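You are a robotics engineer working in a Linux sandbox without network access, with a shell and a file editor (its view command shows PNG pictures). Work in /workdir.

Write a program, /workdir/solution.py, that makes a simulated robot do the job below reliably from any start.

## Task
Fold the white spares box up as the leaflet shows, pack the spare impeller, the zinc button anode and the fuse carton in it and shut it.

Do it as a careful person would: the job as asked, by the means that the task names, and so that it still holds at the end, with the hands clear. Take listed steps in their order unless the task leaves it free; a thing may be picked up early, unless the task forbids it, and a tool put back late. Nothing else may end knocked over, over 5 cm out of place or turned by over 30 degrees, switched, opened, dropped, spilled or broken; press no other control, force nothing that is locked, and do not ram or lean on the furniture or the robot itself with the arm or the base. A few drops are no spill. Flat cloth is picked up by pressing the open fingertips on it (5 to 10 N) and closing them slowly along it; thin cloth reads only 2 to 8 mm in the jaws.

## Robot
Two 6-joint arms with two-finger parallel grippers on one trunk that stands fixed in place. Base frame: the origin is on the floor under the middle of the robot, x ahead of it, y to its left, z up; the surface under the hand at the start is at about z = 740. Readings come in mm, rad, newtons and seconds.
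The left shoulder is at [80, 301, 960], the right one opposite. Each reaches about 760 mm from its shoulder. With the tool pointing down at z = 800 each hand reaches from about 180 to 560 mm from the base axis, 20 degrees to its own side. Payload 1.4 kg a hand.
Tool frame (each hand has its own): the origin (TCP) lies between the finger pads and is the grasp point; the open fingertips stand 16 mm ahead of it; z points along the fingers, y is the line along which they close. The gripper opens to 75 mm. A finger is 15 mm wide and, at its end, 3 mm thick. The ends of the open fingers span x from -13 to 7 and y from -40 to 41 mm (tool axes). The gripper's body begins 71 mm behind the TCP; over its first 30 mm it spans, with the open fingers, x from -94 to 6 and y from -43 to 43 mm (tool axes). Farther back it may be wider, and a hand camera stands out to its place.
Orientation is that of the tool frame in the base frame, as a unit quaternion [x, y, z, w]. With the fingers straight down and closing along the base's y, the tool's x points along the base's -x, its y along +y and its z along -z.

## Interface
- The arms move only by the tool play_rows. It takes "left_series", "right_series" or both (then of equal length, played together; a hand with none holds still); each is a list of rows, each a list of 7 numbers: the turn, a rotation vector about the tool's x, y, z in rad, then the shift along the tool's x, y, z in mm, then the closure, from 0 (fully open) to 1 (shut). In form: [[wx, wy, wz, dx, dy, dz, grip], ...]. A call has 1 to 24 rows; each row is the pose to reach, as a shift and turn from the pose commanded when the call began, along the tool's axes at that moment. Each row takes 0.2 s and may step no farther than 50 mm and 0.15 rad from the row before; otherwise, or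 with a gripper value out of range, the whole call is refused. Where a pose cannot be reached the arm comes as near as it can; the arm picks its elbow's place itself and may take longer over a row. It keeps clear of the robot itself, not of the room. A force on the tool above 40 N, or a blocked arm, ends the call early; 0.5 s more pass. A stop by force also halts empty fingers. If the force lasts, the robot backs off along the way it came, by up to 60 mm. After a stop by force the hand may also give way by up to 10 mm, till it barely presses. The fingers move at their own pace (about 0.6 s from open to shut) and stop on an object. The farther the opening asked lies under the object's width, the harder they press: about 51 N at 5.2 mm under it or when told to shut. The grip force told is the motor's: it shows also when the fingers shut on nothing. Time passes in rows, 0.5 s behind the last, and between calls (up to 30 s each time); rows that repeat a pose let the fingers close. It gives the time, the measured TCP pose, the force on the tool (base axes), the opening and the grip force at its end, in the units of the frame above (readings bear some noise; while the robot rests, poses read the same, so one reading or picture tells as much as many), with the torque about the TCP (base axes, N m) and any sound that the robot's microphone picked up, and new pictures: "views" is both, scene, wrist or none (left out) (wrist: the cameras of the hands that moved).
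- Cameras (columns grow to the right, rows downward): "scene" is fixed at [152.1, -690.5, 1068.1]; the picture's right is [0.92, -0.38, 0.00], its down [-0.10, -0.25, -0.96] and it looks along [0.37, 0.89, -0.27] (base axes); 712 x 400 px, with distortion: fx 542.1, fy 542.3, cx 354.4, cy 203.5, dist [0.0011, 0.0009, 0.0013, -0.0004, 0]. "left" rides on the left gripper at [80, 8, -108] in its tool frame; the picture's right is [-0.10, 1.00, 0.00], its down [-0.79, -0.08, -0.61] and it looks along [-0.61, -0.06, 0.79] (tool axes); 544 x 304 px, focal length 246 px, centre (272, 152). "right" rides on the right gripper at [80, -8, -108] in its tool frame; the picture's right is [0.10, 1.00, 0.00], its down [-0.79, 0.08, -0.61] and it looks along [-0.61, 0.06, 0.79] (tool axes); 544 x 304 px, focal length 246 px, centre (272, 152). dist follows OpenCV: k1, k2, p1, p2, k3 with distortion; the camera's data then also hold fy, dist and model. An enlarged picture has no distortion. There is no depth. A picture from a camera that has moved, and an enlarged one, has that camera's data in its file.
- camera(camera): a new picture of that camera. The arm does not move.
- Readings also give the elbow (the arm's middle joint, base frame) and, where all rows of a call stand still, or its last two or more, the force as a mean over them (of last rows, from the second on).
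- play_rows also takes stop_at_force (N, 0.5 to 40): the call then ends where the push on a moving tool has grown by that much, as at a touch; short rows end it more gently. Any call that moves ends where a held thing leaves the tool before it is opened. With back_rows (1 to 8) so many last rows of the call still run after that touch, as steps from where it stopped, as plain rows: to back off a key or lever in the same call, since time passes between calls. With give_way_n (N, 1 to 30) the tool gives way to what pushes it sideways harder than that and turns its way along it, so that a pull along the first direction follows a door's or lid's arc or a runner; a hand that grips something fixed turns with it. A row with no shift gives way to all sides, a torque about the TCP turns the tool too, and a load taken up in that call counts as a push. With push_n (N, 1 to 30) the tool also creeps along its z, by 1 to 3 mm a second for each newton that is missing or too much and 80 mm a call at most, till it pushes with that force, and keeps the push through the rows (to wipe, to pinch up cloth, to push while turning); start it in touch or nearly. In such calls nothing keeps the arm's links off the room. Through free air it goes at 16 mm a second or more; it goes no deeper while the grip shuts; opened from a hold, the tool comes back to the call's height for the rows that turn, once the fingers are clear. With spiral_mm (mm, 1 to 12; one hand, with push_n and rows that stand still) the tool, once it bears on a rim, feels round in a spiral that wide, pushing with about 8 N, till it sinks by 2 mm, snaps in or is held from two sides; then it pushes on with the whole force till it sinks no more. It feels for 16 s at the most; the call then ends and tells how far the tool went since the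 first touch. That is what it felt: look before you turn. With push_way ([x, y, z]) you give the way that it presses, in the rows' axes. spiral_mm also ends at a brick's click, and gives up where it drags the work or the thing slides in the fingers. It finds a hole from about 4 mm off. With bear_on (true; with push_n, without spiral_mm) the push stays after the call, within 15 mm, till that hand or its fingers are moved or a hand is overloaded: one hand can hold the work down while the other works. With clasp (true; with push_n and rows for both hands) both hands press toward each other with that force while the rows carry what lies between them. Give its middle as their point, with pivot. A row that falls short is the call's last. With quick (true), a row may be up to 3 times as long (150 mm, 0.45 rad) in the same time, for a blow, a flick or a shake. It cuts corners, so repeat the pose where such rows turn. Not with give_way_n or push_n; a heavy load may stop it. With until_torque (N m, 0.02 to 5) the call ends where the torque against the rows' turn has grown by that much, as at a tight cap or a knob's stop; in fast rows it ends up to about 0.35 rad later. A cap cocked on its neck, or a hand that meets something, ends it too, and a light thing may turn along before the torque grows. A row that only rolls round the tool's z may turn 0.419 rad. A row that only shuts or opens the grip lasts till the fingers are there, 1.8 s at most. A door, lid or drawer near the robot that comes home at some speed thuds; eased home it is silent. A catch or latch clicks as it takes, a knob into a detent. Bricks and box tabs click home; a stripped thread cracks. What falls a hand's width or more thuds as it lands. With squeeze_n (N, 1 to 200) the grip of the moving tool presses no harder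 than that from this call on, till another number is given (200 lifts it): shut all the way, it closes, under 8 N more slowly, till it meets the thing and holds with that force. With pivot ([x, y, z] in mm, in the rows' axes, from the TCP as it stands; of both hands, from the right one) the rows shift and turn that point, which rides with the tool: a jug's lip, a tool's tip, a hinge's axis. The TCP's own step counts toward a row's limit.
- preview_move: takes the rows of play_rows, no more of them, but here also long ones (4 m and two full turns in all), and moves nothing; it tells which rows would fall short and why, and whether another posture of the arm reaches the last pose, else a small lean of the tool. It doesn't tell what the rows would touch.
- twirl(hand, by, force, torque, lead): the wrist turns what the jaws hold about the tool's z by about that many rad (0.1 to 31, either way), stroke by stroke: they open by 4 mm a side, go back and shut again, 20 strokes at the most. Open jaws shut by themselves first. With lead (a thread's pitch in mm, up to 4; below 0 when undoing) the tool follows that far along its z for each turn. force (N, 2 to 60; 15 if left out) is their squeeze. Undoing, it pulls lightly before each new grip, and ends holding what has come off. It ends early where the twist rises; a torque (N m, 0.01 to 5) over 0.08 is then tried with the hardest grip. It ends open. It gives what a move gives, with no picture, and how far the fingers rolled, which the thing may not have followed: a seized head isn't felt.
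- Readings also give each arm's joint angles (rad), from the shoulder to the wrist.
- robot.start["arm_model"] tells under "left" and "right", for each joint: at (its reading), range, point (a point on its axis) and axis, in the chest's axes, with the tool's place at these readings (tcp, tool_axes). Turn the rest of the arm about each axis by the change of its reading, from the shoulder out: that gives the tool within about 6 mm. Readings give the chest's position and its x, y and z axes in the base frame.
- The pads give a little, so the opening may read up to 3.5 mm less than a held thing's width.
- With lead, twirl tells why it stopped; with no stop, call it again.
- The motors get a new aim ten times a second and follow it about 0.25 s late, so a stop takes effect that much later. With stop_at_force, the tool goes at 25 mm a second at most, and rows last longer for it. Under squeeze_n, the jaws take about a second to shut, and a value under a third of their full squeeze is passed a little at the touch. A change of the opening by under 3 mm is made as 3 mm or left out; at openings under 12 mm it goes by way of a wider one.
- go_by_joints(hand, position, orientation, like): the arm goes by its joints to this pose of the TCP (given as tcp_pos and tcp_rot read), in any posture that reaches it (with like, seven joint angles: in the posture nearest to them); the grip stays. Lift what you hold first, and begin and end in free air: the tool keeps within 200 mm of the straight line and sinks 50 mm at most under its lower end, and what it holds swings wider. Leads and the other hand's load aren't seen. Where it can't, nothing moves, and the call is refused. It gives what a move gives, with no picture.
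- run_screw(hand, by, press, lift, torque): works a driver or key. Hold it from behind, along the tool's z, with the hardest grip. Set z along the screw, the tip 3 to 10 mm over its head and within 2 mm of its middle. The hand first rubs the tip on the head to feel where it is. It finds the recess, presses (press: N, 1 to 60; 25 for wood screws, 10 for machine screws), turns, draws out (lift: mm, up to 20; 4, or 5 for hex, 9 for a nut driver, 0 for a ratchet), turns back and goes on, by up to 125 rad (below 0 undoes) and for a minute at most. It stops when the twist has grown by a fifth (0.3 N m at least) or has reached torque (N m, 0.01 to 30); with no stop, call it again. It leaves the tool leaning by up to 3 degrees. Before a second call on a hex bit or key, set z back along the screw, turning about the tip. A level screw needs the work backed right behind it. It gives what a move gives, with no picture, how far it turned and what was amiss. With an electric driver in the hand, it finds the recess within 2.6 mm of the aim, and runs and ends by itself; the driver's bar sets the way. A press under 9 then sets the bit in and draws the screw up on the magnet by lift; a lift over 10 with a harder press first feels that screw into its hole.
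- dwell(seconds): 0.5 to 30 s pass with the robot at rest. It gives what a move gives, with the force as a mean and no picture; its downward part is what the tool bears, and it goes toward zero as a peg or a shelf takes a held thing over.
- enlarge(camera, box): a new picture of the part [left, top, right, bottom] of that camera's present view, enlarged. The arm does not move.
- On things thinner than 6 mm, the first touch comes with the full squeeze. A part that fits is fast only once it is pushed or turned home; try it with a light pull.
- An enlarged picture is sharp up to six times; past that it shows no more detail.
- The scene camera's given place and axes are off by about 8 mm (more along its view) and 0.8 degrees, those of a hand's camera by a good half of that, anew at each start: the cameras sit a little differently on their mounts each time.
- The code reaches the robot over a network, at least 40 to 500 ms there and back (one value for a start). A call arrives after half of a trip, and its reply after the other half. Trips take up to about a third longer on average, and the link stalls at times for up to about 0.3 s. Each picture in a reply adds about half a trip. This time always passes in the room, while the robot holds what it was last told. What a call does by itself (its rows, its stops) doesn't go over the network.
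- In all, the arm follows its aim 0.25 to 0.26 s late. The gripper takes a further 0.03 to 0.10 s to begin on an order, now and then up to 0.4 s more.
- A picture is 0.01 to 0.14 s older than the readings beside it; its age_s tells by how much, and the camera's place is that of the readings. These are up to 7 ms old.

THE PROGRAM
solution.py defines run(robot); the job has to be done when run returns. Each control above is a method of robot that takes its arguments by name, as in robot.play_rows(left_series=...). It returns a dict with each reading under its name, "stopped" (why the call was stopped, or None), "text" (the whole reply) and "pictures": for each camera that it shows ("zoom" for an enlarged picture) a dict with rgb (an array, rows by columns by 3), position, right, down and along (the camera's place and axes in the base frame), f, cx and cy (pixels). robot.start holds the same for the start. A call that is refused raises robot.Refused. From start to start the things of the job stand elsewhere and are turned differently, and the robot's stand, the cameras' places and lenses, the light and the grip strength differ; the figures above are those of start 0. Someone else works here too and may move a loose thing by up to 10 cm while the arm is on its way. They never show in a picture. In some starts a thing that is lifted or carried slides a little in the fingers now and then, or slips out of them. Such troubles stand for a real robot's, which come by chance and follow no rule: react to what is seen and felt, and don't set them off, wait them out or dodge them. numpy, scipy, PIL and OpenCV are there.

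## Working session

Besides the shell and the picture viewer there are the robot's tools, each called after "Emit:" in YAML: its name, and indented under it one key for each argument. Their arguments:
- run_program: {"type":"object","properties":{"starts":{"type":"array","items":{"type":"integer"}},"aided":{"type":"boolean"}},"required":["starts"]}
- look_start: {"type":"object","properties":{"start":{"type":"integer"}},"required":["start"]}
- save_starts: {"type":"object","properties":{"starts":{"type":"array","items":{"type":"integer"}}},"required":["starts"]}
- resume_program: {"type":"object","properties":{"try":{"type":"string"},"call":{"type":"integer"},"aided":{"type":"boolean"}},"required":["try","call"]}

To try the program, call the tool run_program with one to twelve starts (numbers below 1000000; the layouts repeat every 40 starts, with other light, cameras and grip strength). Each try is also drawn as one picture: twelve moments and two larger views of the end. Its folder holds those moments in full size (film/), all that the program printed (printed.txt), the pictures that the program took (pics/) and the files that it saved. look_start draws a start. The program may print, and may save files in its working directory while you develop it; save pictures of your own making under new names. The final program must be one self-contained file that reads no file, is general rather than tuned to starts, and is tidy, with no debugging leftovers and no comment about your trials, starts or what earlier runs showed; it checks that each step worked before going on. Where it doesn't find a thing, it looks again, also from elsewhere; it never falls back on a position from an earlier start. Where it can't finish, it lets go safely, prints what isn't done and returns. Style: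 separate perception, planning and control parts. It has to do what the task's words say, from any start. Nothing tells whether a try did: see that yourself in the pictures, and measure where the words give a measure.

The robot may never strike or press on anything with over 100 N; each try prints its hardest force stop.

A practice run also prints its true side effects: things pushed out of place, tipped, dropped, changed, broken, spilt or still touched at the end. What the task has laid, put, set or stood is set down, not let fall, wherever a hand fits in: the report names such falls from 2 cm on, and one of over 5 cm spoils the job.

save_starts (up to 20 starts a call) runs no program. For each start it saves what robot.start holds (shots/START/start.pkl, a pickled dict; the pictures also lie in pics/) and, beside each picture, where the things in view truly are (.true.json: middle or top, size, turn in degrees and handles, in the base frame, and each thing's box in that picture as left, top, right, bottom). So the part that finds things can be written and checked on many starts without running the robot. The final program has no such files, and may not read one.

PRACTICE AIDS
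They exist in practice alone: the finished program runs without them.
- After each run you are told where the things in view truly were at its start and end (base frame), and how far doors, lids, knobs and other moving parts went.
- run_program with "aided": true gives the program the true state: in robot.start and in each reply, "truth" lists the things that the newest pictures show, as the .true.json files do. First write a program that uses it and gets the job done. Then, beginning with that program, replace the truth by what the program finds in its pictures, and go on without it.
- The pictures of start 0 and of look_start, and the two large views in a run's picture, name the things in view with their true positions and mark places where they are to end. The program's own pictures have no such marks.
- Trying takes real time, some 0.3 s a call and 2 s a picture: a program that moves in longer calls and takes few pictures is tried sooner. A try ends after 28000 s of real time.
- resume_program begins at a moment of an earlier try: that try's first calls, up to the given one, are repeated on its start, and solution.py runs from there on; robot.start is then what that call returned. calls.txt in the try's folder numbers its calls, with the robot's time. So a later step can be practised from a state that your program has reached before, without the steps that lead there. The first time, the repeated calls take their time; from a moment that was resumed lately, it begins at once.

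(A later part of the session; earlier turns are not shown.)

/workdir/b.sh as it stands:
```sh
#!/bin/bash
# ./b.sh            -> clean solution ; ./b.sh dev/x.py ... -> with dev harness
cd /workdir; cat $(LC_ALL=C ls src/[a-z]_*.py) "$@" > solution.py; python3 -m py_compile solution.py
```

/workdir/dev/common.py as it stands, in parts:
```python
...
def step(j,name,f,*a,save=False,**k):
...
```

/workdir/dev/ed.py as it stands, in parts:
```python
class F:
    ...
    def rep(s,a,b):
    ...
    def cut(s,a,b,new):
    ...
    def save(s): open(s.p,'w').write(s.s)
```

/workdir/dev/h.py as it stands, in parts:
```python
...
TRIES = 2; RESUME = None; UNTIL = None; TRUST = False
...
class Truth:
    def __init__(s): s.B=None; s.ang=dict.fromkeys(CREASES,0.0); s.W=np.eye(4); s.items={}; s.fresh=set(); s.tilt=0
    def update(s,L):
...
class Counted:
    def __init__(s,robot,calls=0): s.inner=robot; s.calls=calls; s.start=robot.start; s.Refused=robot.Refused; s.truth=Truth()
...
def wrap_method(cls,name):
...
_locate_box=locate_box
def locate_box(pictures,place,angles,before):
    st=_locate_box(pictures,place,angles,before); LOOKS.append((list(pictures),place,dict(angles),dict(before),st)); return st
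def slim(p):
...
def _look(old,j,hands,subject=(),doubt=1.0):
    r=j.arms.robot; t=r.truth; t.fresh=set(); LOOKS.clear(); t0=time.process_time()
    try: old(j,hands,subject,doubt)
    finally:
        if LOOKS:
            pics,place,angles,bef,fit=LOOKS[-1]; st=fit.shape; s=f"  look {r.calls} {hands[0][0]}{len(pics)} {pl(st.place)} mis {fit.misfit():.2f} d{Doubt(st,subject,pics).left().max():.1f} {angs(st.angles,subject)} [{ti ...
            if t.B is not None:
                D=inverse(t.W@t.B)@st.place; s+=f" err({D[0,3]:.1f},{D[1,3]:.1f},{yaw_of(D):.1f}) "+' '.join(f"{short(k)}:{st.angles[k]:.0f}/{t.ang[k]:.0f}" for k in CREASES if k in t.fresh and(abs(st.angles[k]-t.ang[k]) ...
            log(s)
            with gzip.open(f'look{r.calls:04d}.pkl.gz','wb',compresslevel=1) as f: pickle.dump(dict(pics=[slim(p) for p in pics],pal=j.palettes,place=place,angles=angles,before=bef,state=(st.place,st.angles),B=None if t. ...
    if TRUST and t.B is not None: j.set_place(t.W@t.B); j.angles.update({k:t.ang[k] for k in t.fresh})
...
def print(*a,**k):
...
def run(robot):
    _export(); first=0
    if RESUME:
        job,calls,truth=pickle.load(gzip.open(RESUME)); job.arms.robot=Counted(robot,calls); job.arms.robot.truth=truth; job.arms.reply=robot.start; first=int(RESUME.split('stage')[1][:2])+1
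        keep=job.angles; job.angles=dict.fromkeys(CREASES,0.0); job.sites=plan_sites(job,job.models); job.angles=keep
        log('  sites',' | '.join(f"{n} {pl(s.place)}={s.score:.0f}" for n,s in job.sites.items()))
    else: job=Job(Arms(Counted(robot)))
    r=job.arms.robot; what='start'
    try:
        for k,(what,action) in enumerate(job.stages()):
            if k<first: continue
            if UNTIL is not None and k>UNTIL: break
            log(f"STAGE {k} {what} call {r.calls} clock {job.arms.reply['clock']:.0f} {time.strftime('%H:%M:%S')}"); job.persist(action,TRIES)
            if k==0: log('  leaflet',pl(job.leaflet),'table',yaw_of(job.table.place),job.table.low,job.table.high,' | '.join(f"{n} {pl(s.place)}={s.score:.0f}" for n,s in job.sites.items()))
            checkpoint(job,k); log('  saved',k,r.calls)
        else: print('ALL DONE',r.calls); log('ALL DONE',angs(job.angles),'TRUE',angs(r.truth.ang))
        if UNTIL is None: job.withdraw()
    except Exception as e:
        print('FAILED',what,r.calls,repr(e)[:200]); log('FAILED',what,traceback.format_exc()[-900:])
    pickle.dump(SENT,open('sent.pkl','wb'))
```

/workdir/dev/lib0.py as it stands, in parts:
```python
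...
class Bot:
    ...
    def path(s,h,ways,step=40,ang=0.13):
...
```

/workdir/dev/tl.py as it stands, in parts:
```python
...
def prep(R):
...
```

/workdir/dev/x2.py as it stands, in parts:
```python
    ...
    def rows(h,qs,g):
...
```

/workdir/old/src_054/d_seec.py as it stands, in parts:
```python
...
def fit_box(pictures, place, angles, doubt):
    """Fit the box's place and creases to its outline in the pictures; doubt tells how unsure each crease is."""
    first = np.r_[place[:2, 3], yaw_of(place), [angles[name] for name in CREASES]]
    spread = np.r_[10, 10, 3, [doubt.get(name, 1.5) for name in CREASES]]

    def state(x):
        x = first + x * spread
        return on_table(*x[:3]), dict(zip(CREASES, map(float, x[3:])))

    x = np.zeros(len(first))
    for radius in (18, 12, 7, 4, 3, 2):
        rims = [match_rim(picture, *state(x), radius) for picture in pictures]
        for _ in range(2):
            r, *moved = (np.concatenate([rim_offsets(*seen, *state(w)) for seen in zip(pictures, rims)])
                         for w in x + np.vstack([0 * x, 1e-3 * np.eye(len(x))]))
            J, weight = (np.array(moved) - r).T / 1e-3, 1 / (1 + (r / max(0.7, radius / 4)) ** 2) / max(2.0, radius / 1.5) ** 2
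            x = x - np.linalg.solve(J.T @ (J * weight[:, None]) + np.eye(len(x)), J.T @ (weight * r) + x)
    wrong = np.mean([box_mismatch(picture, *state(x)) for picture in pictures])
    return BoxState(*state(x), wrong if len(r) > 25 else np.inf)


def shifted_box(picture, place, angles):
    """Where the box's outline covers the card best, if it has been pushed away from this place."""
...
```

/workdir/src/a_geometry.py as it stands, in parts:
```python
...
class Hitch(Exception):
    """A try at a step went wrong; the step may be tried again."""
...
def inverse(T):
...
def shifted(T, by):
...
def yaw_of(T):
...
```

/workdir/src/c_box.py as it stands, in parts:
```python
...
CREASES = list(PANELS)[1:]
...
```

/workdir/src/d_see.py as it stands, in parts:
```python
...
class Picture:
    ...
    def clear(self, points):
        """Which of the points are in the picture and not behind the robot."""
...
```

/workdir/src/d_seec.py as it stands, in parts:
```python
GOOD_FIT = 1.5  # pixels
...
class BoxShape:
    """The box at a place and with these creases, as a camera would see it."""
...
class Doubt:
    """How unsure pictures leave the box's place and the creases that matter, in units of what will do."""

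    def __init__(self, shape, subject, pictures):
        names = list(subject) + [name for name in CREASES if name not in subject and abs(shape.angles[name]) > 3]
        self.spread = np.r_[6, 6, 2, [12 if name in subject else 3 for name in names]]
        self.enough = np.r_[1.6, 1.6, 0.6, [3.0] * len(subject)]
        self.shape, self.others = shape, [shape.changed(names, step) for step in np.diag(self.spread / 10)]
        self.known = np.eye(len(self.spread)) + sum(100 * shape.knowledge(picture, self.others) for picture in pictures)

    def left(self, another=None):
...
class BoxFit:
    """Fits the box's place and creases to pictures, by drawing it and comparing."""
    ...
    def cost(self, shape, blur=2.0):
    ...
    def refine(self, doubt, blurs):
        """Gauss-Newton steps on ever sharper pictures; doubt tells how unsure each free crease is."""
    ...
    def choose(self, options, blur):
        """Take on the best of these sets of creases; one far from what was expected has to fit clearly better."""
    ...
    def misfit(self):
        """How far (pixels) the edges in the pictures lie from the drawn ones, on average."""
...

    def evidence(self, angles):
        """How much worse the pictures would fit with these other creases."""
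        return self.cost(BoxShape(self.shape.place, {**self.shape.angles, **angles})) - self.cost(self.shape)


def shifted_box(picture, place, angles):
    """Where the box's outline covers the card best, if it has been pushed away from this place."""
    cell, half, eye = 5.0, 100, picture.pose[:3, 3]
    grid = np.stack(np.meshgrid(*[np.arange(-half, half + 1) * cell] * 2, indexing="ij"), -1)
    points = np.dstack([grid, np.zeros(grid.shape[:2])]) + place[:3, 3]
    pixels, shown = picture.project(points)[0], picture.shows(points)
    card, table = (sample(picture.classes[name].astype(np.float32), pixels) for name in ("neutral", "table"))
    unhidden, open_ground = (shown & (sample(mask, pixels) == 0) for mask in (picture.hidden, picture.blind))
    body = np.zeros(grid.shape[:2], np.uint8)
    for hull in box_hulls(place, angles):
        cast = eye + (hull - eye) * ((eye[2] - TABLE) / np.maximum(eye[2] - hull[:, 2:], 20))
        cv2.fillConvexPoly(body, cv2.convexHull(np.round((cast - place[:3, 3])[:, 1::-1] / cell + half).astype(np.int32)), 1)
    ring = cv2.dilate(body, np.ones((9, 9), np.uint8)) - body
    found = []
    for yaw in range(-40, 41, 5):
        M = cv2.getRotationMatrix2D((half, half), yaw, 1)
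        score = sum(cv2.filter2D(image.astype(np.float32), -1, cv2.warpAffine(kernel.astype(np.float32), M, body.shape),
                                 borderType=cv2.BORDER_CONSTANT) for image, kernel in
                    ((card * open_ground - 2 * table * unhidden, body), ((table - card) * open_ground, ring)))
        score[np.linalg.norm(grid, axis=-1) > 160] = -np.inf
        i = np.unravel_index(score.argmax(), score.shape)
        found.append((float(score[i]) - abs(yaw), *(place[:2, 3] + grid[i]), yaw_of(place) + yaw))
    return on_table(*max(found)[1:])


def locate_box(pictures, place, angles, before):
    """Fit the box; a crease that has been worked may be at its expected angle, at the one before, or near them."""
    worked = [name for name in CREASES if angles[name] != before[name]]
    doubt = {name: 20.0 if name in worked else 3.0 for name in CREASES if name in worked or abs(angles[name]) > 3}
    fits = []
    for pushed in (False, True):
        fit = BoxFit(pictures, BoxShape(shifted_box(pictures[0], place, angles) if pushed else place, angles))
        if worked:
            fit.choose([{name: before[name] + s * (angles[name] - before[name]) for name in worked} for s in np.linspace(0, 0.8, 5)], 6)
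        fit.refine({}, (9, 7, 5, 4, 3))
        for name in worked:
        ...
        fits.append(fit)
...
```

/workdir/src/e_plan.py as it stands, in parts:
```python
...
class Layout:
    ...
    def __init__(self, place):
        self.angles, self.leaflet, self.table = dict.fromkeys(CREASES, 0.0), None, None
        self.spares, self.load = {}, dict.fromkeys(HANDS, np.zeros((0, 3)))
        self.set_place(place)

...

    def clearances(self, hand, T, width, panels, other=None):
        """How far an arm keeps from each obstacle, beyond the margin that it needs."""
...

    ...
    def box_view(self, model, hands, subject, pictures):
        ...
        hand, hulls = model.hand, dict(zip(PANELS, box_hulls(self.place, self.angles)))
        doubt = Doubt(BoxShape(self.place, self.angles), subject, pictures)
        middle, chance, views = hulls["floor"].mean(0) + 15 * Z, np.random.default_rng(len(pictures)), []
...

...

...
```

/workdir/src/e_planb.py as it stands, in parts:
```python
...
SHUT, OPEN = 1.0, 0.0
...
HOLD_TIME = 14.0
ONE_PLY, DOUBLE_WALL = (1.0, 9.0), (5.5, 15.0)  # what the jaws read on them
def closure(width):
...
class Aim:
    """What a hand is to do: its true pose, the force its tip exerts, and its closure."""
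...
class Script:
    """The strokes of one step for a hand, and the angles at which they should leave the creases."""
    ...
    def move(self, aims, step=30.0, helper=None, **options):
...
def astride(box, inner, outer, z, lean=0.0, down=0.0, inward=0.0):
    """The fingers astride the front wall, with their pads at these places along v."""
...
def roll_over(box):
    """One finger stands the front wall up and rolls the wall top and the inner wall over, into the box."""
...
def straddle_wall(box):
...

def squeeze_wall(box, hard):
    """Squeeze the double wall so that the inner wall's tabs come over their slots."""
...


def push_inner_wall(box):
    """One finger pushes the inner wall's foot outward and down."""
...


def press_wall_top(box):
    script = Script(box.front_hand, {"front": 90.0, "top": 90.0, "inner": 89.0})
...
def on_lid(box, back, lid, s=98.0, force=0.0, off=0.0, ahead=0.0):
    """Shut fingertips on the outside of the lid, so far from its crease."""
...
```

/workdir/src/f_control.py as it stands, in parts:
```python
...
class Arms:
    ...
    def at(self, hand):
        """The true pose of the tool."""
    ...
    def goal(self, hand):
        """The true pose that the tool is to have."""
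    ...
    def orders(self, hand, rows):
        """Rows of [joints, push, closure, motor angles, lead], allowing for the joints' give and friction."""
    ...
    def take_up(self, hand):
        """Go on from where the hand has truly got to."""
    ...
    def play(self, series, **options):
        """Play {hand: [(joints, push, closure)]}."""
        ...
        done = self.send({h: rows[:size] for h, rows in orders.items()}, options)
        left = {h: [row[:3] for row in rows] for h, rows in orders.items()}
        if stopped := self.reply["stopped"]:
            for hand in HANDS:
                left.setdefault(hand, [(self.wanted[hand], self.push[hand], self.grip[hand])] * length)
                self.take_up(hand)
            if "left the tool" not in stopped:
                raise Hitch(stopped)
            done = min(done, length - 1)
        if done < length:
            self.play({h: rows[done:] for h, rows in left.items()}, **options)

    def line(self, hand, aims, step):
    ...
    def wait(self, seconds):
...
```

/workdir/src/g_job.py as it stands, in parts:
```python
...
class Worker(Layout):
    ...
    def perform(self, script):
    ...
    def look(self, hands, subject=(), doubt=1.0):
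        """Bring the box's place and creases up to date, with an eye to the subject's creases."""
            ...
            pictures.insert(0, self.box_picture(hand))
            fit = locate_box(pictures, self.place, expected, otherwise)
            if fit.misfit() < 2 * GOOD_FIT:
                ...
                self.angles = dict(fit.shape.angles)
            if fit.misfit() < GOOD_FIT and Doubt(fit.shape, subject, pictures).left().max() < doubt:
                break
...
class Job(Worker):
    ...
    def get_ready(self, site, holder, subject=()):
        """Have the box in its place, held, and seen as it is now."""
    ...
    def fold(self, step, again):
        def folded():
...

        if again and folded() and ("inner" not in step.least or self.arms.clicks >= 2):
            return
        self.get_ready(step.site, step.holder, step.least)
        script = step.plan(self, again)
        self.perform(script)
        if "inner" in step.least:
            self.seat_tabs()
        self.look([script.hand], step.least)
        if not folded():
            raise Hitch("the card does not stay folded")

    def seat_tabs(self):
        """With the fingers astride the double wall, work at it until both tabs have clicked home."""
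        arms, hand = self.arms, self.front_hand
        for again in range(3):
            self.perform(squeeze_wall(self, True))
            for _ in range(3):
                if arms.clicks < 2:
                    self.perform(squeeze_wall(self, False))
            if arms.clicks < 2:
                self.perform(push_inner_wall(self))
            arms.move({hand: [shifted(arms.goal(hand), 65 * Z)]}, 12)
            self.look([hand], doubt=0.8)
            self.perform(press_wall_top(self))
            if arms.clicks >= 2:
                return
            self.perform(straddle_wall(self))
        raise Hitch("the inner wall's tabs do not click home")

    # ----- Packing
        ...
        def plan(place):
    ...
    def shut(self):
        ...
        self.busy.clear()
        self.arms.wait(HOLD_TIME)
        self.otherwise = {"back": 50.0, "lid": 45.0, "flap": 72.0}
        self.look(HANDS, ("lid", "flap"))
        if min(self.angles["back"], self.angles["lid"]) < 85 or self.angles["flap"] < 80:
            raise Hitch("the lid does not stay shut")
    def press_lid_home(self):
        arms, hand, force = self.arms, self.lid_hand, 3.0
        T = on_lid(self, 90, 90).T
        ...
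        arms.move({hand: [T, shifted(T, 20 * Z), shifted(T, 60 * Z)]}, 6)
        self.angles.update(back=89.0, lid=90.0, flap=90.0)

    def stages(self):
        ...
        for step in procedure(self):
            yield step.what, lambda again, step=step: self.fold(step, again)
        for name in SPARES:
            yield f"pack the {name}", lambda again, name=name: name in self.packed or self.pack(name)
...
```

```bash
cd /workdir; cat dev/ed.py; cat > /tmp/e1.py <<'EOF'
import sys; sys.path.insert(0,'dev')
from ed import F
F('src/f_control.py').rep('''        left = {h: [row[:3] for row in rows] for h, rows in orders.items()}
        if stopped := self.reply["stopped"]:
            for hand in HANDS:
                left.setdefault(hand, [(self.wanted[hand], self.push[hand], self.grip[hand])] * length)
                self.take_up(hand)
            if "left the tool" not in stopped:
                raise Hitch(stopped)
            done = min(done, length - 1)
        if done < length:
            self.play({h: rows[done:] for h, rows in left.items()}, **options)
''','''        if self.reply["stopped"]:
            self.after_stop(self.reply["stopped"], series)
            done = min(done, length - 1)
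        if done < length:
            self.play({h: [row[:3] for row in rows[done:]] for h, rows in orders.items()}, **options)

    def after_stop(self, reason, moving):
        """A stop slackens both arms. If it was harmless, let the hand that holds the work press again, if need be less."""
        holders = {h: (self.wanted[h], self.push[h] * (0.85 if f"({h} hand)" in reason else 1), self.grip[h])
                   for h in HANDS if h not in moving and self.push[h].any()}
        for hand in HANDS:
            self.take_up(hand)
        if "left the tool" not in reason and not any(f"({h} hand)" in reason and -push[2] > 11 for h, (_, push, _) in holders.items()):
            raise Hitch(reason)
        for hand, (q, push, grip) in holders.items():
            self.play({hand: [(q, s * push, grip) for s in (0, 0.3, 0.6, 0.85, 1, 1)]})
''').save()
F('src/d_seec.py').rep('''    def __init__(self, shape, subject, pictures):
        names = list(subject) + [name for name in CREASES if name not in subject and abs(shape.angles[name]) > 3]
''','''    def __init__(self, shape, subject, loose, pictures):
        names = list(subject) + [name for name in loose if name not in subject]
''').cut('''
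    def evidence(self, angles):''','''

def shifted_box(''','').rep('''def locate_box(pictures, place, angles, before):
    """Fit the box; a crease that has been worked may be at its expected angle, at the one before, or near them."""
    worked = [name for name in CREASES if angles[name] != before[name]]
    doubt = {name: 20.0 if name in worked else 3.0 for name in CREASES if name in worked or abs(angles[name]) > 3}
''','''def locate_box(pictures, place, angles, before, loose):
    """Fit the box. A loose crease may have crept; one that has been worked may be anywhere between its old and new angles."""
    worked = [name for name in CREASES if angles[name] != before[name]]
    doubt = {**dict.fromkeys(loose, 3.0), **dict.fromkeys(worked, 20.0)}
''').save()
F('src/e_plan.py').rep('''        self.spares, self.load = {}, dict.fromkeys(HANDS, np.zeros((0, 3)))
''','''        self.spares, self.load, self.locked = {}, dict.fromkeys(HANDS, np.zeros((0, 3))), ()
''').rep('''    def clearances(self''','''    def loose(self):
        """The creases that have been bent and are not locked."""
        return [name for name in CREASES if abs(self.angles[name]) > 3 and name not in self.locked]

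    def clearances(self''').rep('Doubt(BoxShape(self.place, self.angles), subject, pictures)','Doubt(BoxShape(self.place, self.angles), subject, self.loose(), pictures)').save()
F('src/g_job.py').rep('locate_box(pictures, self.place, expected, otherwise)','locate_box(pictures, self.place, expected, otherwise, self.loose())').rep('Doubt(fit.shape, subject, pictures)','Doubt(fit.shape, subject, self.loose(), pictures)').save()
F('dev/h.py').rep('''def locate_box(pictures,place,angles,before):
    st=_locate_box(pictures,place,angles,before);''','''def locate_box(pictures,place,angles,before,loose):
    st=_locate_box(pictures,place,angles,before,loose);''').rep('Doubt(st,subject,pics)','Doubt(st,subject,j.loose(),pics)').rep("job.arms.reply=robot.start; first","job.arms.reply=robot.start; job.__dict__.setdefault('locked',()); first").save()
EOF
python3 /tmp/e1.py; cat src/c_box.py | sed -n 1,80p
```

```text
class F:
    def __init__(s,p): s.p='/workdir/'+p; s.s=open(s.p).read()
    def rep(s,a,b):
        assert s.s.count(a)>=1,('missing',a); assert s.s.count(a)==1,('many',a); s.s=s.s.replace(a,b); return s
    def all(s,a,b):
        assert s.s.count(a)>=1,('missing',a); s.s=s.s.replace(a,b); return s
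    def cut(s,a,b,new):
        i=s.s.index(a); j=len(s.s) if b is None else s.s.index(b,i+1); s.s=s.s[:i]+new+s.s[j:]; return s
    def save(s): open(s.p,'w').write(s.s)
# =============================================================================
# Model of the box
# =============================================================================

# The box frame has its origin on the table under the middle of the floor; y points to the lid.
CARD = 3.0
HALF_X, HALF_Y, WALL = 96.5, 76.5, 53.0
EAR_HINGE, EAR = 73.2, 59.5
WING_HINGE, WING = 92.1, 44.6
LID, FLAP, WALL_TOP, INNER = 143.1, 44.0, 6.7, 51.7


def symmetric(half):
    return half + [(-x, y) for x, y in half[::-1]]


def mirrored(outline, sx, sy=1):
    outline = [(sx * x, sy * y) for x, y in outline]
    return outline if sx * sy > 0 else outline[::-1]


def make_panels():
    """name: (parent, point of the crease, its axis, outline anticlockwise), all in the flat blank."""
    panels = {
        "floor": (None, None, None, symmetric([(96.5, -76.5), (96.5, 76.5)])),
        "front": ("floor", (0, -76.5), -X, symmetric([(97.8, -129.5), (97.8, -84), (96.5, -76.5)])),
        "top": ("front", (0, -129.5), -X, symmetric([(93.2, -136.2), (93.5, -129.5)])),
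        "inner": ("top", (0, -136.2), -X, symmetric([(36, -188), (37.5, -191), (68.5, -191), (70, -188),
                                                    (90.5, -188), (93.2, -136.2)])),
        "back": ("floor", (0, 76.5), X, symmetric([(96.5, 76.5), (96.5, 129.6)])),
        "lid": ("back", (0, 129.6), X, symmetric([(92.3, 129.6), (92.3, 272.7)])),
        "flap": ("lid", (0, 272.7), X, symmetric([(87.2, 272.7), (75.2, 316.7)])),
    }
    side = [(96.5, -73.2), (149.3, -73.2), (149.3, 73.2), (96.5, 73.2)]
    ear = [(100, 73.2), (147.5, 73.2), (147.5, 113.2), (137.5, 133), (100, 133)]
    wing = [(92.1, 136), (99, 137.3), (110, 144), (119, 153), (128, 167), (136.7, 185), (136.7, 248), (92.1, 265.6)]
    for s, sign in ((1, "+"), (-1, "-")):
        panels["side" + sign] = ("floor", (s * HALF_X, 0), -s * Y, mirrored(side, s))
        panels["front ear" + sign] = ("side" + sign, (0, -EAR_HINGE), -X, mirrored(ear, s, -1))
        panels["back ear" + sign] = ("side" + sign, (0, EAR_HINGE), X, mirrored(ear, s))
        panels["wing" + sign] = ("lid", (s * WING_HINGE, 0), -s * Y, mirrored(wing, s))
    return panels


PANELS = make_panels()
CREASES = list(PANELS)[1:]


def panel_poses(place, angles):
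    """For each panel, the motion that takes it from the flat blank to where it is."""
    poses = {"floor": place}
    for name, (parent, point, axis, _) in PANELS.items():
        if parent:
            poses[name] = poses[parent] @ about((*point, CARD / 2), turn(axis, angles.get(name, 0.0)))
    return poses


def box_hulls(place, angles):
    return [carry(P, [(*corner, z) for corner in PANELS[name][3] for z in (0, CARD)])
            for name, P in panel_poses(place, angles).items()]


def hull_planes(outline):
    hull = cv2.convexHull(np.array(outline, np.float32))[:, 0].astype(float)
    along = np.roll(hull, -1, 0) - hull
    normal = np.column_stack([along[:, 1], -along[:, 0]]) / np.linalg.norm(along, axis=1)[:, None]
    return normal, (hull * normal).sum(1)


PANEL_PLANES = {name: hull_planes(panel[3]) for name, panel in PANELS.items()}


def beside(name, points):
    """How far points of the flat blank lie outside a panel."""
    normal, offset = PANEL_PLANES[name]
    return (points[..., :2] @ normal.T - offset).max(-1)


def panel_distance(name, place, points):
    p = (points - place[:3, 3]) @ place[:3, :3]
```

```bash
cd /workdir; cat > /tmp/e2.py <<'EOF'
import sys; sys.path.insert(0,'dev')
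from ed import F
F('src/e_planb.py').cut('def squeeze_wall(box, hard):','def push_inner_wall','''def squeeze_wall(box):
    """Squeeze the double wall at its foot, so that the inner wall's tabs come over their slots."""
    script, T = Script(box.front_hand, {"front": 90.0, "top": 80.0, "inner": 99.0}), astride(box, 66, 78, 9).T
    script.move([Aim(T, -2 * Z)] * 2 + [Aim(T, grip=SHUT)] * 6, squeeze=200, reads=DOUBLE_WALL, hold=6)
    script.move([Aim(T, grip=closure(26))] * 4)
    return script


''').save()
F('src/g_job.py').rep('''        if again and folded() and ("inner" not in step.least or self.arms.clicks >= 2):
            return
        self.get_ready(step.site, step.holder, step.least)
        script = step.plan(self, again)
        self.perform(script)
        if "inner" in step.least:
            self.seat_tabs()
        self.look([script.hand], step.least)
        if not folded():
            raise Hitch("the card does not stay folded")

    def seat_tabs(self):
        """With the fingers astride the double wall, work at it until both tabs have clicked home."""
        arms, hand = self.arms, self.front_hand
        for again in range(3):
            self.perform(squeeze_wall(self, True))
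            for _ in range(3):
                if arms.clicks < 2:
                    self.perform(squeeze_wall(self, False))
            if arms.clicks < 2:
                self.perform(push_inner_wall(self))
            arms.move({hand: [shifted(arms.goal(hand), 65 * Z)]}, 12)
            self.look([hand], doubt=0.8)
            self.perform(press_wall_top(self))
            if arms.clicks >= 2:
                return
            self.perform(straddle_wall(self))
        raise Hitch("the inner wall's tabs do not click home")
''','''        if again and folded():
            return
        self.get_ready(step.site, step.holder, step.least)
        script = step.plan(self, again)
        self.perform(script)
        self.look([script.hand], step.least)
        if not folded():
            raise Hitch("the card does not stay folded")

    def lock_wall(self, step, again):
        """Roll the inner wall into the box and work at it until both of its tabs have clicked home."""
        arms, hand = self.arms, self.front_hand
        self.get_ready(step.site, step.holder, ["front"])
        if arms.clicks < 2:
            rolled = self.angles["front"] > 80 and self.angles["top"] + self.angles["inner"] > 165
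            self.perform(straddle_wall(self) if rolled else roll_over(self))
            for work in (squeeze_wall, squeeze_wall, push_inner_wall):
                if arms.clicks < 2:
                    self.perform(work(self))
            arms.move({hand: [shifted(arms.goal(hand), 65 * Z)]}, 12)
            self.look([hand], doubt=0.8)
        if self.angles["front"] < 80 or self.angles["top"] + self.angles["inner"] < 160:
            raise Hitch("the inner wall does not stay down")
        self.perform(press_wall_top(self))
        if arms.clicks < 2:
            raise Hitch("the inner wall's tabs do not click home")
        self.locked = [name for name in CREASES if name.startswith(("front", "top", "inner", "side"))]
        self.angles.update(dict.fromkeys(self.locked, 90.0))
        self.otherwise = {}
''').rep('''            yield step.what, lambda again, step=step: self.fold(step, again)
''','''            yield step.what, functools.partial(self.lock_wall if "inner" in step.least else self.fold, step)
''').rep('''        self.look(HANDS, ("lid", "flap"))
        if min(self.angles["back"], self.angles["lid"]) < 85 or self.angles["flap"] < 80:''','''        self.look(HANDS, ["lid"])
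        if self.angles["back"] + self.angles["lid"] < 174 or self.angles["flap"] < 80:''').cut('''        arms, hand, force = self.arms, self.lid_hand, 3.0''','''        arms.wait(HOLD_TIME)
        arms.move({hand: [T, shifted''','''        """Press the lid down gently until it is level."""
        arms, hand, T = self.arms, self.lid_hand, on_lid(self, 90, 90).T
        arms.move({hand: [on_lid(self, 90, lid, force=3, ahead=1) for lid in (83, 86, 88, 88, 88)]}, 3)
        for force in np.arange(3.5, 14, 0.7):
            if arms.at(hand)[2, 3] < T[2, 3] + 0.8:
                break
            arms.move({hand: [on_lid(self, 90, 88, force=force, ahead=1)] * 3})
''').rep("self.angles.update(back=89.0, lid=90.0, flap=90.0)","self.angles.update(back=88.0, lid=92.0, flap=88.0)").save()
EOF
python3 /tmp/e2.py; head -40 src/a_geometry.py
```

```text
"""Fold the white spares box, pack the three spares in it and shut it."""
import collections
import copy
import itertools
import re

import cv2
import numpy as np
from scipy.optimize import least_squares
from scipy.spatial.distance import cdist
from scipy.spatial.transform import Rotation

# =============================================================================
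# Geometry (mm and degrees; a pose is a 4 x 4 matrix)
# =============================================================================

HANDS = ("left", "right")
SIDE = {"left": 1, "right": -1}
TABLE = 740.0
X, Y, Z = np.eye(3)


class Trouble(Exception):
    """A step did not work and cannot be put right."""


class Hitch(Exception):
    """A try at a step went wrong; the step may be tried again."""


def opposite(hand):
    return HANDS[1 - HANDS.index(hand)]


def unit(v):
    v = np.asarray(v, float)
    return v / np.linalg.norm(v)


def cosd(a):
```

```bash
cd /workdir; sed -i 's/^import copy$/import copy\nimport functools/' src/a_geometry.py; cat > dev/r.py <<'EOF'
RESUME='/workdir/runs/058_start35/stage10.pkl.gz'; TRIES=2
@wrap_method(Job,'lock_wall')
def _lw(old,j,*a):
    PEEK[:]=[['scene','left'],['front','top','inner'],['left']]
    try: old(j,*a)
    finally: PEEK.clear()
@wrap_method(Job,'press_lid_home')
def _pl(old,j,*a):
    PEEK[:]=[['scene'],['back','lid','flap'],['right']]
    try: old(j,*a)
    finally: PEEK.clear()
EOF
./b.sh dev/h.py dev/r.py
```

```text
(no output)
```

Emit:
resume_program:
  try: "058_start35"
  call: 306
  aided: true

```text
start 35: the program ran to its end; ended at 940 s after 62 calls; force stops 0; side effects: spares box is still touched; picture: runs/060_start35/film.png
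truly, at the start (base frame, mm): white spares box middle [354.0, 55.0, 741.0], turned -178.0 degrees; spare impeller middle [314.0, 360.0, 751.0], turned 137.0 degrees; white spares box inside top [354.0, 53.0, 743.0], turned -178.0 degrees; zinc button anode middle [408.0, 293.0, 750.0], turned 128.0 degrees; fuse carton middle [422.0, -425.0, 750.0], turned 141.0 degrees; white spares box right back ear middle [234.0, -52.0, 741.0], turned to 0.0 degrees (shut 90.0, open 0.0); white spares box right lid wing middle [248.0, -153.0, 741.0], turned to 0.0 degrees (shut 90.0, open 0.0); white spares box back wall middle [357.0, -48.0, 741.0], turned to -0.0 degrees (shut 90.0, open 0.0); white spares box lid middle [361.0, -146.0, 741.0], turned to 0.0 degrees (shut 90.0, open 0.0); white spares box right side middle [231.0, 51.0, 741.0], turned to -0.0 degrees (shut 90.0, open 0.0); white spares box inner wall middle [348.0, 217.0, 741.0], turned to -0.0 degrees (shut 90.0, open 0.0); white spares box wall top middle [349.0, 188.0, 741.0], turned to -0.0 degrees (shut 90.0, open 0.0); white spares box front wall middle [350.0, 158.0, 741.0], turned to -0.0 degrees (shut 90.0, open 0.0); white spares box right front ear middle [227.0, 153.0, 741.0], turned to -0.0 degrees (shut 90.0, open 0.0); white spares box lid flap middle [364.0, -240.0, 741.0], turned to 0.0 degrees (shut 90.0, open 0.0); white spares box left back ear middle [480.0, -43.0, 741.0], turned to 0.0 degrees (shut 90.0, open 0.0)
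truly, at the end (base frame, mm): white spares box middle [404.0, 59.0, 741.0], turned 179.0 degrees; spare impeller middle [314.0, 360.0, 751.0], turned 137.0 degrees; white spares box inside top [404.0, 58.0, 743.0], turned 179.0 degrees; zinc button anode middle [473.0, 364.0, 750.0], turned 164.0 degrees; fuse carton middle [459.0, -494.0, 750.0], turned 152.0 degrees; white spares box back wall middle [402.0, -44.0, 741.0], turned to 0.2 degrees (shut 90.0, open 0.0); white spares box left back ear middle [470.0, -17.0, 769.0], turned to 86.5 degrees (shut 90.0, open 0.0); white spares box wall top middle [405.0, 133.0, 795.0], turned to 80.5 degrees (shut 90.0, open 0.0); white spares box right back ear middle [335.0, -14.0, 769.0], turned to 87.0 degrees (shut 90.0, open 0.0); white spares box front wall middle [405.0, 136.0, 768.0], turned to 89.5 degrees (shut 90.0, open 0.0); white spares box inner wall middle [405.0, 129.0, 770.0], turned to 98.6 degrees (shut 90.0, open 0.0); white spares box left side middle [501.0, 58.0, 768.0], turned to 88.8 degrees (shut 90.0, open 0.0); white spares box right side middle [307.0, 61.0, 768.0], turned to 88.7 degrees (shut 90.0, open 0.0); white spares box lid middle [401.0, -142.0, 742.0], turned to -0.1 degrees (shut 90.0, open 0.0); white spares box left lid wing middle [513.0, -147.0, 742.0], turned to 0.1 degrees (shut 90.0, open 0.0); white spares box right lid wing middle [289.0, -143.0, 742.0], turned to 0.1 degrees (shut 90.0, open 0.0)
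truly, parts that move: white spares box right back ear turns from 90 (shut) to 0 (open) degrees: 0 at the start, -28 to 146.5 on the way, 87 at the end; white spares box right lid wing turns from 90 (shut) to 0 (open) degrees: 0 at the start, 0 to 0.1 on the way, 0.1 at the end; white spares box back wall turns from 90 (shut) to 0 (open) degrees: -0 at the start, -0.8 to 1.5 on the way, 0.2 at the end; white spares box lid turns from 90 (shut) to 0 (open) degrees: 0 at the start, -0.3 to 0.2 on the way, -0.1 at the end; white spares box right side turns from 90 (shut) to 0 (open) degrees: -0 at the start, -0 to 146.9 on the way, 88.7 at the end; white spares box inner wall turns from 90 (shut) to 0 (open) degrees: -0 at the start, -0 to 106.3 on the way, 98.6 at the end; white spares box wall top turns from 90 (shut) to 0 (open) degrees: -0 at the start, -0 to 98.1 on the way, 80.5 at the end; white spares box front wall turns from 90 (shut) to 0 (open) degrees: -0 at the start, -0.1 to 90.5 on the way, 89.5 at the end
A try failed, as the inner wall does not stay down
A try failed, as the inner wall does not stay down
FAILED lock the inner wall 368 Trouble('all tries have failed')
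```

```bash
cd /workdir; cat runs/060_start35/log.txt | cut -c1-200
```

```text
  sites tray (400,40,180.0)=24 | lid (358,0,180.0)=24 | wing+ (456,120,180.0)=24 | wing- (456,120,162.0)=24 | flap (456,120,-174.0)=24 | shut (442,100,-174.0)=24
STAGE 11 lock the inner wall call 306 clock 816 10:15:22
    peek 311  (399,38,178.7) f=38.2 top=1.3 in=1.3  l:d[-1 -2  1] f[ 0 -1 -1] w59.9
    peek 314  (399,38,178.7) f=90.4 top=5.0 in=4.1  l:d[0 0 1] f[ 0 -2 -1] w59.9
    peek 317  (399,38,178.7) f=90.4 top=75.3 in=12.4  l:d[-1 -2 -6] f[ 0  1 -4] w57.0
    peek 320  (399,38,178.7) f=90.5 top=98.1 in=27.4  l:d[ 0 -1 -5] f[ 0  1 -5] w44.0
    peek 323  (399,38,178.6) f=90.4 top=98.0 in=51.6  l:d[ 1  0 11] f[ 0  0 -4] w28.4
  script roll_over 306-323 w28.4
    peek 326  (399,38,178.6) f=89.8 top=74.0 in=106.3  l:d[ 0  1 10] f[ 1  0 -5] w8.6
    peek 330  (399,38,178.6) f=89.6 top=77.6 in=101.5  l:d[2 1 7] f[ 0  0 -3] w25.7
  script squeeze_wall 323-330 w25.7
    peek 333  (399,38,178.6) f=89.7 top=78.7 in=101.8  l:d[0 1 0] f[0 0 0] w8.4
    peek 337  (399,38,178.6) f=89.6 top=78.8 in=100.3  l:d[ 0  2 -1] f[0 0 1] w26.5
  script squeeze_wall 330-337 w26.5
   TEXT 338 heard: click, click
    peek 340  (398,54,178.9) f=89.6 top=80.3 in=100.1  l:d[-4 24 -1] f[ 0 12  1] w33.5
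    peek 343  (398,55,178.9) f=89.6 top=80.4 in=98.7  l:d[-1 11 -2] f[ 0 -2  0] w20.8
  script push_inner_wall 337-343 w20.8
    peek 346  (398,54,178.8) f=89.5 top=80.5 in=98.6  l:d[3 4 1] f[0 0 1] w20.5
  look 350 l2 (398,52,178.7) mis 0.88 d0.6  [8s] err(0.0,1.8,-0.2) f:81/90 top:65/80 in:64/99
  PRINT A try failed, as the inner wall does not stay down
  look 355 l1 (397,49,179.1) mis 1.34 d0.7  [2s] err(1.2,4.7,0.2) f:83/90 top:66/80 in:65/99
    peek 362  (398,54,178.8) f=89.5 top=80.5 in=98.6  l:d[ 0 -1 -1] f[-1  0  1] w74.8
    peek 365  (398,54,178.8) f=89.5 top=80.5 in=98.6  l:d[ 0 -1 -1] f[-1  0  1] w74.8
  script hold_floor 355-365 w0.0
   hold reads [-0.2  0.9 20.1] -> [-0.2  0.9 20.1] push [  0.   0. -22.]
  look 368 l1 (397,51,179.0) mis 1.01 d0.9 f=82 [2s] err(0.4,2.5,0.2) f:82/90 top:66/80 in:65/99
  PRINT A try failed, as the inner wall does not stay down
  PRINT FAILED lock the inner wall 368 Trouble('all tries have failed')
FAILED lock the inner wall Traceback (most recent call last):
  File "solution.py", line 2665, in run
    log(f"STAGE {k} {what} call {r.calls} clock {job.arms.reply['clock']:.0f} {time.strftime('%H:%M:%S')}"); job.persist(action,TRIES)
                                                                                                             ~~~~~~~~~~~^^^^^^^^^^^^^^
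  File "solution.py", line 2344, in persist
    raise Trouble("all tries have failed")
sol.Trouble: all tries have failed
```

```bash
cd /workdir; cat dev/td.py; cat > /tmp/e3.py <<'EOF'
import sys; sys.path.insert(0,'dev')
from ed import F
F('src/d_seec.py').cut('''    fits = []
    for pushed in (False, True):''',None,'''    partly = [{name: before[name] + s * (angles[name] - before[name]) for name in worked} for s in np.linspace(0, 0.8, 5)]
    fits = []
    for pushed, as_expected in itertools.product((False, True), (True, False)):
        fit = BoxFit(pictures, BoxShape(shifted_box(pictures[0], place, angles) if pushed else place, angles))
        if not as_expected:
            fit.choose(partly, 6)
            if fit.shape.angles == angles:
                continue
        fit.refine({}, (9, 7, 5, 4, 3))
        fit.choose(partly[:5 * bool(worked)], 3)
        for name in worked:
            low, high = sorted((angles[name], before[name]))
            fit.choose([{name: angle} for angle in np.arange(max(low - 20, -15), high + 25, 5.0)], 3)
        fit.refine(doubt, (3, 2, 2))
        fits.append(fit)
        if min(fit.misfit() for fit in fits) < GOOD_FIT * (0.7 if as_expected else 1):
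            break
    return min(fits, key=lambda fit: fit.cost(fit.shape))
''').save()
EOF
python3 /tmp/e3.py
```

```text
import sys,time; sys.path.insert(0,'/workdir/dev')
from tl import *
for f in sorted(glob.glob(f'runs/{sys.argv[1]}/look*.gz')):
    R=rec(f); pics=prep(R); ang=dict(R['ang']); w=[k for k in CREASES if R['angles'][k]!=R['before'][k]]
    fit=locate_box(pics,R['place'],ang,ang); D=inverse(R['B'])@fit.shape.place; t=time.time()
    d=Doubt(fit.shape,w,pics); l=d.left()*d.enough
    print(f[-11:-7],len(pics),f"mis {fit.misfit():.2f} err({D[0,3]:.1f},{D[1,3]:.1f},{yaw_of(D):.1f})",l,w,f"{time.time()-t:.2f}s")
```

```bash
cd /workdir; cat > dev/td.py <<'EOF'
import sys,time; sys.path.insert(0,'/workdir/dev')
from tl import *
for f in sorted(glob.glob(f'runs/{sys.argv[1]}*/look*.gz')):
    if len(sys.argv)>2 and str(int(f[-11:-7])) not in sys.argv[2:]: continue
    R=rec(f); pics=prep(R); t=time.time(); ang=R['ang']
    fit=locate_box(pics,R['place'],R['angles'],R['before'],[k for k in CREASES if abs(R['angles'][k])>3]); D=inverse(R['B'])@fit.shape.place
    print(f[-11:-7],len(pics),f"mis {fit.misfit():.2f} err({D[0,3]:.1f},{D[1,3]:.1f},{yaw_of(D):.1f})",' '.join(f"{k}:{fit.shape.angles[k]:.0f}/{ang[k]:.0f}" for k in R['fresh'] if abs(fit.shape.angles[k]-ang[k])>4),f"{time.time()-t:.1f}s")
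EOF
python3 dev/td.py 060; python3 dev/td.py 058 | head -24
```

```text
0350 2 mis 0.69 err(0.3,0.8,-0.3) inner:94/99 top:74/80 2.6s
0355 1 mis 1.10 err(0.1,5.6,0.6) inner:65/99 top:70/80 front:82/90 2.5s
0368 1 mis 1.01 err(0.4,2.5,0.2) inner:65/99 top:66/80 front:82/90 1.0s
0085 1 mis 0.66 err(0.1,-0.9,-0.0)  0.6s
0104 1 mis 0.66 err(-2.2,-1.5,-0.1)  0.6s
0144 1 mis 0.64 err(-0.9,0.3,-0.1)  0.6s
0164 1 mis 0.58 err(0.8,-0.8,-0.4)  0.7s
0173 1 mis 0.59 err(3.8,0.4,-0.4)  0.6s
0189 1 mis 0.71 err(2.8,0.1,-0.2)  0.8s
0202 2 mis 1.06 err(4.6,-1.1,0.1) side-:72/82 3.1s
0212 1 mis 0.79 err(-0.5,-0.4,0.3)  0.9s
0221 1 mis 0.62 err(-0.6,-1.3,-0.2)  1.0s
0230 1 mis 0.67 err(0.3,-0.7,-0.1)  0.9s
0241 1 mis 0.59 err(0.8,-0.7,0.4)  1.0s
0252 1 mis 0.68 err(-0.9,-1.0,0.4)  1.0s
0262 1 mis 0.55 err(-2.5,-1.2,-0.2)  0.9s
0274 1 mis 0.62 err(0.7,-1.1,0.3)  1.0s
0284 1 mis 0.70 err(0.8,-1.9,0.1)  0.9s
0294 1 mis 0.71 err(3.3,1.4,-0.3)  0.7s
0306 1 mis 0.77 err(2.2,0.3,-0.0)  0.9s
0347 4 mis 0.53 err(1.0,-0.7,-0.1)  5.2s
0361 4 mis 0.59 err(1.5,0.8,-0.4)  3.7s
0377 2 mis 0.74 err(-0.4,-0.4,-0.0) top:86/80 2.0s
0391 4 mis 0.93 err(0.1,0.9,-0.3) inner:98/90 4.3s
0402 1 mis 0.61 err(1.8,-0.7,-0.1) inner:97/91 1.0s
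0416 1 mis 0.71 err(0.6,-0.3,-0.3) inner:97/91 1.3s
0421 1 mis 0.69 err(2.2,-0.3,-0.2) inner:97/91 front ear+:85/90 1.1s
```

```bash
cd /workdir; cat > /tmp/e4.py <<'EOF'
import sys; sys.path.insert(0,'dev')
from ed import F
F('src/g_job.py').rep('''        if not folded():
            raise Hitch("the card does not stay folded")
''','''        if not folded():
            self.otherwise = dict(script.result)
            raise Hitch("the card does not stay folded")
''').rep('''            for work in (squeeze_wall, squeeze_wall, push_inner_wall):
                if arms.clicks < 2:
                    self.perform(work(self))
            arms.move({hand: [shifted(arms.goal(hand), 65 * Z)]}, 12)
            self.look([hand], doubt=0.8)
        if self.angles["front"] < 80 or self.angles["top"] + self.angles["inner"] < 160:
            raise Hitch("the inner wall does not stay down")
''','''            for _ in range(2):
                self.perform(squeeze_wall(self))
            if arms.clicks < 2:
                self.perform(push_inner_wall(self, Aim(arms.goal(self.lid_hand), arms.push[self.lid_hand])))
            arms.move({hand: [shifted(arms.goal(hand), 65 * Z)]}, 12)
            self.otherwise = {} if arms.clicks else self.otherwise
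            self.look([hand], doubt=0.8)
        if not arms.clicks and not rolled():
            raise Hitch("the inner wall does not stay down")
''').rep('''        arms, hand = self.arms, self.front_hand
        self.get_ready(step.site, step.holder, ["front"])
        if arms.clicks < 2:
            rolled = self.angles["front"] > 80 and self.angles["top"] + self.angles["inner"] > 165
            self.perform(straddle_wall(self) if rolled else roll_over(self))
''','''        def rolled():
            return self.angles["front"] > 80 and self.angles["top"] + self.angles["inner"] > 160

        arms, hand = self.arms, self.front_hand
        self.get_ready(step.site, step.holder, ["front"])
        if arms.clicks < 2:
            self.perform(straddle_wall(self) if rolled() else roll_over(self))
''').save()
F('src/e_planb.py').cut('def push_inner_wall(box):','def press_wall_top','''def push_inner_wall(box, holder):
    """One finger pushes the inner wall's foot outward and down, while the hand on the floor pulls against it."""
    script, against = Script(box.front_hand, {"front": 90.0, "top": 80.0, "inner": 99.0}), [Aim(holder.T, holder.push - 6 * box.v)]
    script.move([astride(box, 60, 92, 12)] + [astride(box, 68, 100, 12, inward=-f) for f in (5, 11, 16, 16, 16)], 5, against)
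    script.move([astride(box, 68, 100, 6, inward=-15)] * 3, 5)
    script.move([astride(box, 68, 100, 6), astride(box, 62, 82, 9)], 5, [holder])
    return script


''').save()
EOF
python3 /tmp/e4.py; ./b.sh dev/h.py dev/r.py
```

```text
(no output)
```

Emit:
resume_program:
  try: "058_start35"
  call: 306
  aided: true

```text
start 35: the program ran to its end; ended at 992 s after 82 calls; force stops 0; side effects: spares box is still touched; spares box inner is still touched; picture: runs/061_start35/film.png
truly, at the start (base frame, mm): white spares box middle [354.0, 55.0, 741.0], turned -178.0 degrees; spare impeller middle [314.0, 360.0, 751.0], turned 137.0 degrees; white spares box inside top [354.0, 53.0, 743.0], turned -178.0 degrees; zinc button anode middle [408.0, 293.0, 750.0], turned 128.0 degrees; fuse carton middle [422.0, -425.0, 750.0], turned 141.0 degrees; white spares box right back ear middle [234.0, -52.0, 741.0], turned to 0.0 degrees (shut 90.0, open 0.0); white spares box right lid wing middle [248.0, -153.0, 741.0], turned to 0.0 degrees (shut 90.0, open 0.0); white spares box back wall middle [357.0, -48.0, 741.0], turned to -0.0 degrees (shut 90.0, open 0.0); white spares box lid middle [361.0, -146.0, 741.0], turned to 0.0 degrees (shut 90.0, open 0.0); white spares box right side middle [231.0, 51.0, 741.0], turned to -0.0 degrees (shut 90.0, open 0.0); white spares box inner wall middle [348.0, 217.0, 741.0], turned to -0.0 degrees (shut 90.0, open 0.0); white spares box wall top middle [349.0, 188.0, 741.0], turned to -0.0 degrees (shut 90.0, open 0.0); white spares box front wall middle [350.0, 158.0, 741.0], turned to -0.0 degrees (shut 90.0, open 0.0); white spares box right front ear middle [227.0, 153.0, 741.0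], turned to -0.0 degrees (shut 90.0, open 0.0); white spares box lid flap middle [364.0, -240.0, 741.0], turned to 0.0 degrees (shut 90.0, open 0.0); white spares box left back ear middle [480.0, -43.0, 741.0], turned to 0.0 degrees (shut 90.0, open 0.0)
truly, at the end (base frame, mm): white spares box middle [406.0, 46.0, 741.0], turned 179.0 degrees; spare impeller middle [314.0, 360.0, 751.0], turned 137.0 degrees; white spares box inside top [406.0, 44.0, 743.0], turned 179.0 degrees; zinc button anode middle [473.0, 364.0, 750.0], turned 164.0 degrees; fuse carton middle [459.0, -494.0, 750.0], turned 152.0 degrees; white spares box front wall middle [407.0, 123.0, 768.0], turned to 89.6 degrees (shut 90.0, open 0.0); white spares box inner wall middle [407.0, 116.0, 770.0], turned to 100.1 degrees (shut 90.0, open 0.0); white spares box wall top middle [407.0, 119.0, 795.0], turned to 79.0 degrees (shut 90.0, open 0.0); white spares box back wall middle [403.0, -57.0, 741.0], turned to -0.0 degrees (shut 90.0, open 0.0); white spares box right back ear middle [336.0, -27.0, 769.0], turned to 87.3 degrees (shut 90.0, open 0.0); white spares box left back ear middle [472.0, -30.0, 769.0], turned to 86.8 degrees (shut 90.0, open 0.0); white spares box right side middle [308.0, 48.0, 768.0], turned to 88.7 degrees (shut 90.0, open 0.0); white spares box left side middle [503.0, 44.0, 768.0], turned to 88.8 degrees (shut 90.0, open 0.0); white spares box lid middle [401.0, -155.0, 741.0], turned to 0.0 degrees (shut 90.0, open 0.0); white spares box right lid wing middle [289.0, -156.0, 742.0], turned to 0.1 degrees (shut 90.0, open 0.0); white spares box left lid wing middle [513.0, -161.0, 742.0], turned to 0.1 degrees (shut 90.0, open 0.0)
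truly, parts that move: white spares box right back ear turns from 90 (shut) to 0 (open) degrees: 0 at the start, 0 to 87.4 on the way, 87.3 at the end; white spares box right lid wing turns from 90 (shut) to 0 (open) degrees: 0 at the start, 0 to 0.1 on the way, 0.1 at the end; white spares box back wall turns from 90 (shut) to 0 (open) degrees: -0 at the start, -0 to 0.3 on the way, -0 at the end; white spares box lid turns from 90 (shut) to 0 (open) degrees: 0 at the start, -0.2 to 0 on the way, 0 at the end; white spares box right side turns from 90 (shut) to 0 (open) degrees: -0 at the start, -0 to 90.1 on the way, 88.7 at the end; white spares box inner wall turns from 90 (shut) to 0 (open) degrees: -0 at the start, -0 to 111.6 on the way, 100.1 at the end; white spares box wall top turns from 90 (shut) to 0 (open) degrees: -0 at the start, -0 to 98.2 on the way, 79 at the end; white spares box front wall turns from 90 (shut) to 0 (open) degrees: -0 at the start, -0 to 90.5 on the way, 89.6 at the end
A try failed, as stopped in row 12 (right hand): the arm was blocked (hand on something outside); the commanded pose is now the measured one
A try failed, as stopped in row 11 (right hand): the arm was blocked (hand on something outside); the commanded pose is now the measured one
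FAILED lock the inner wall 388 Trouble('all tries have failed')
```

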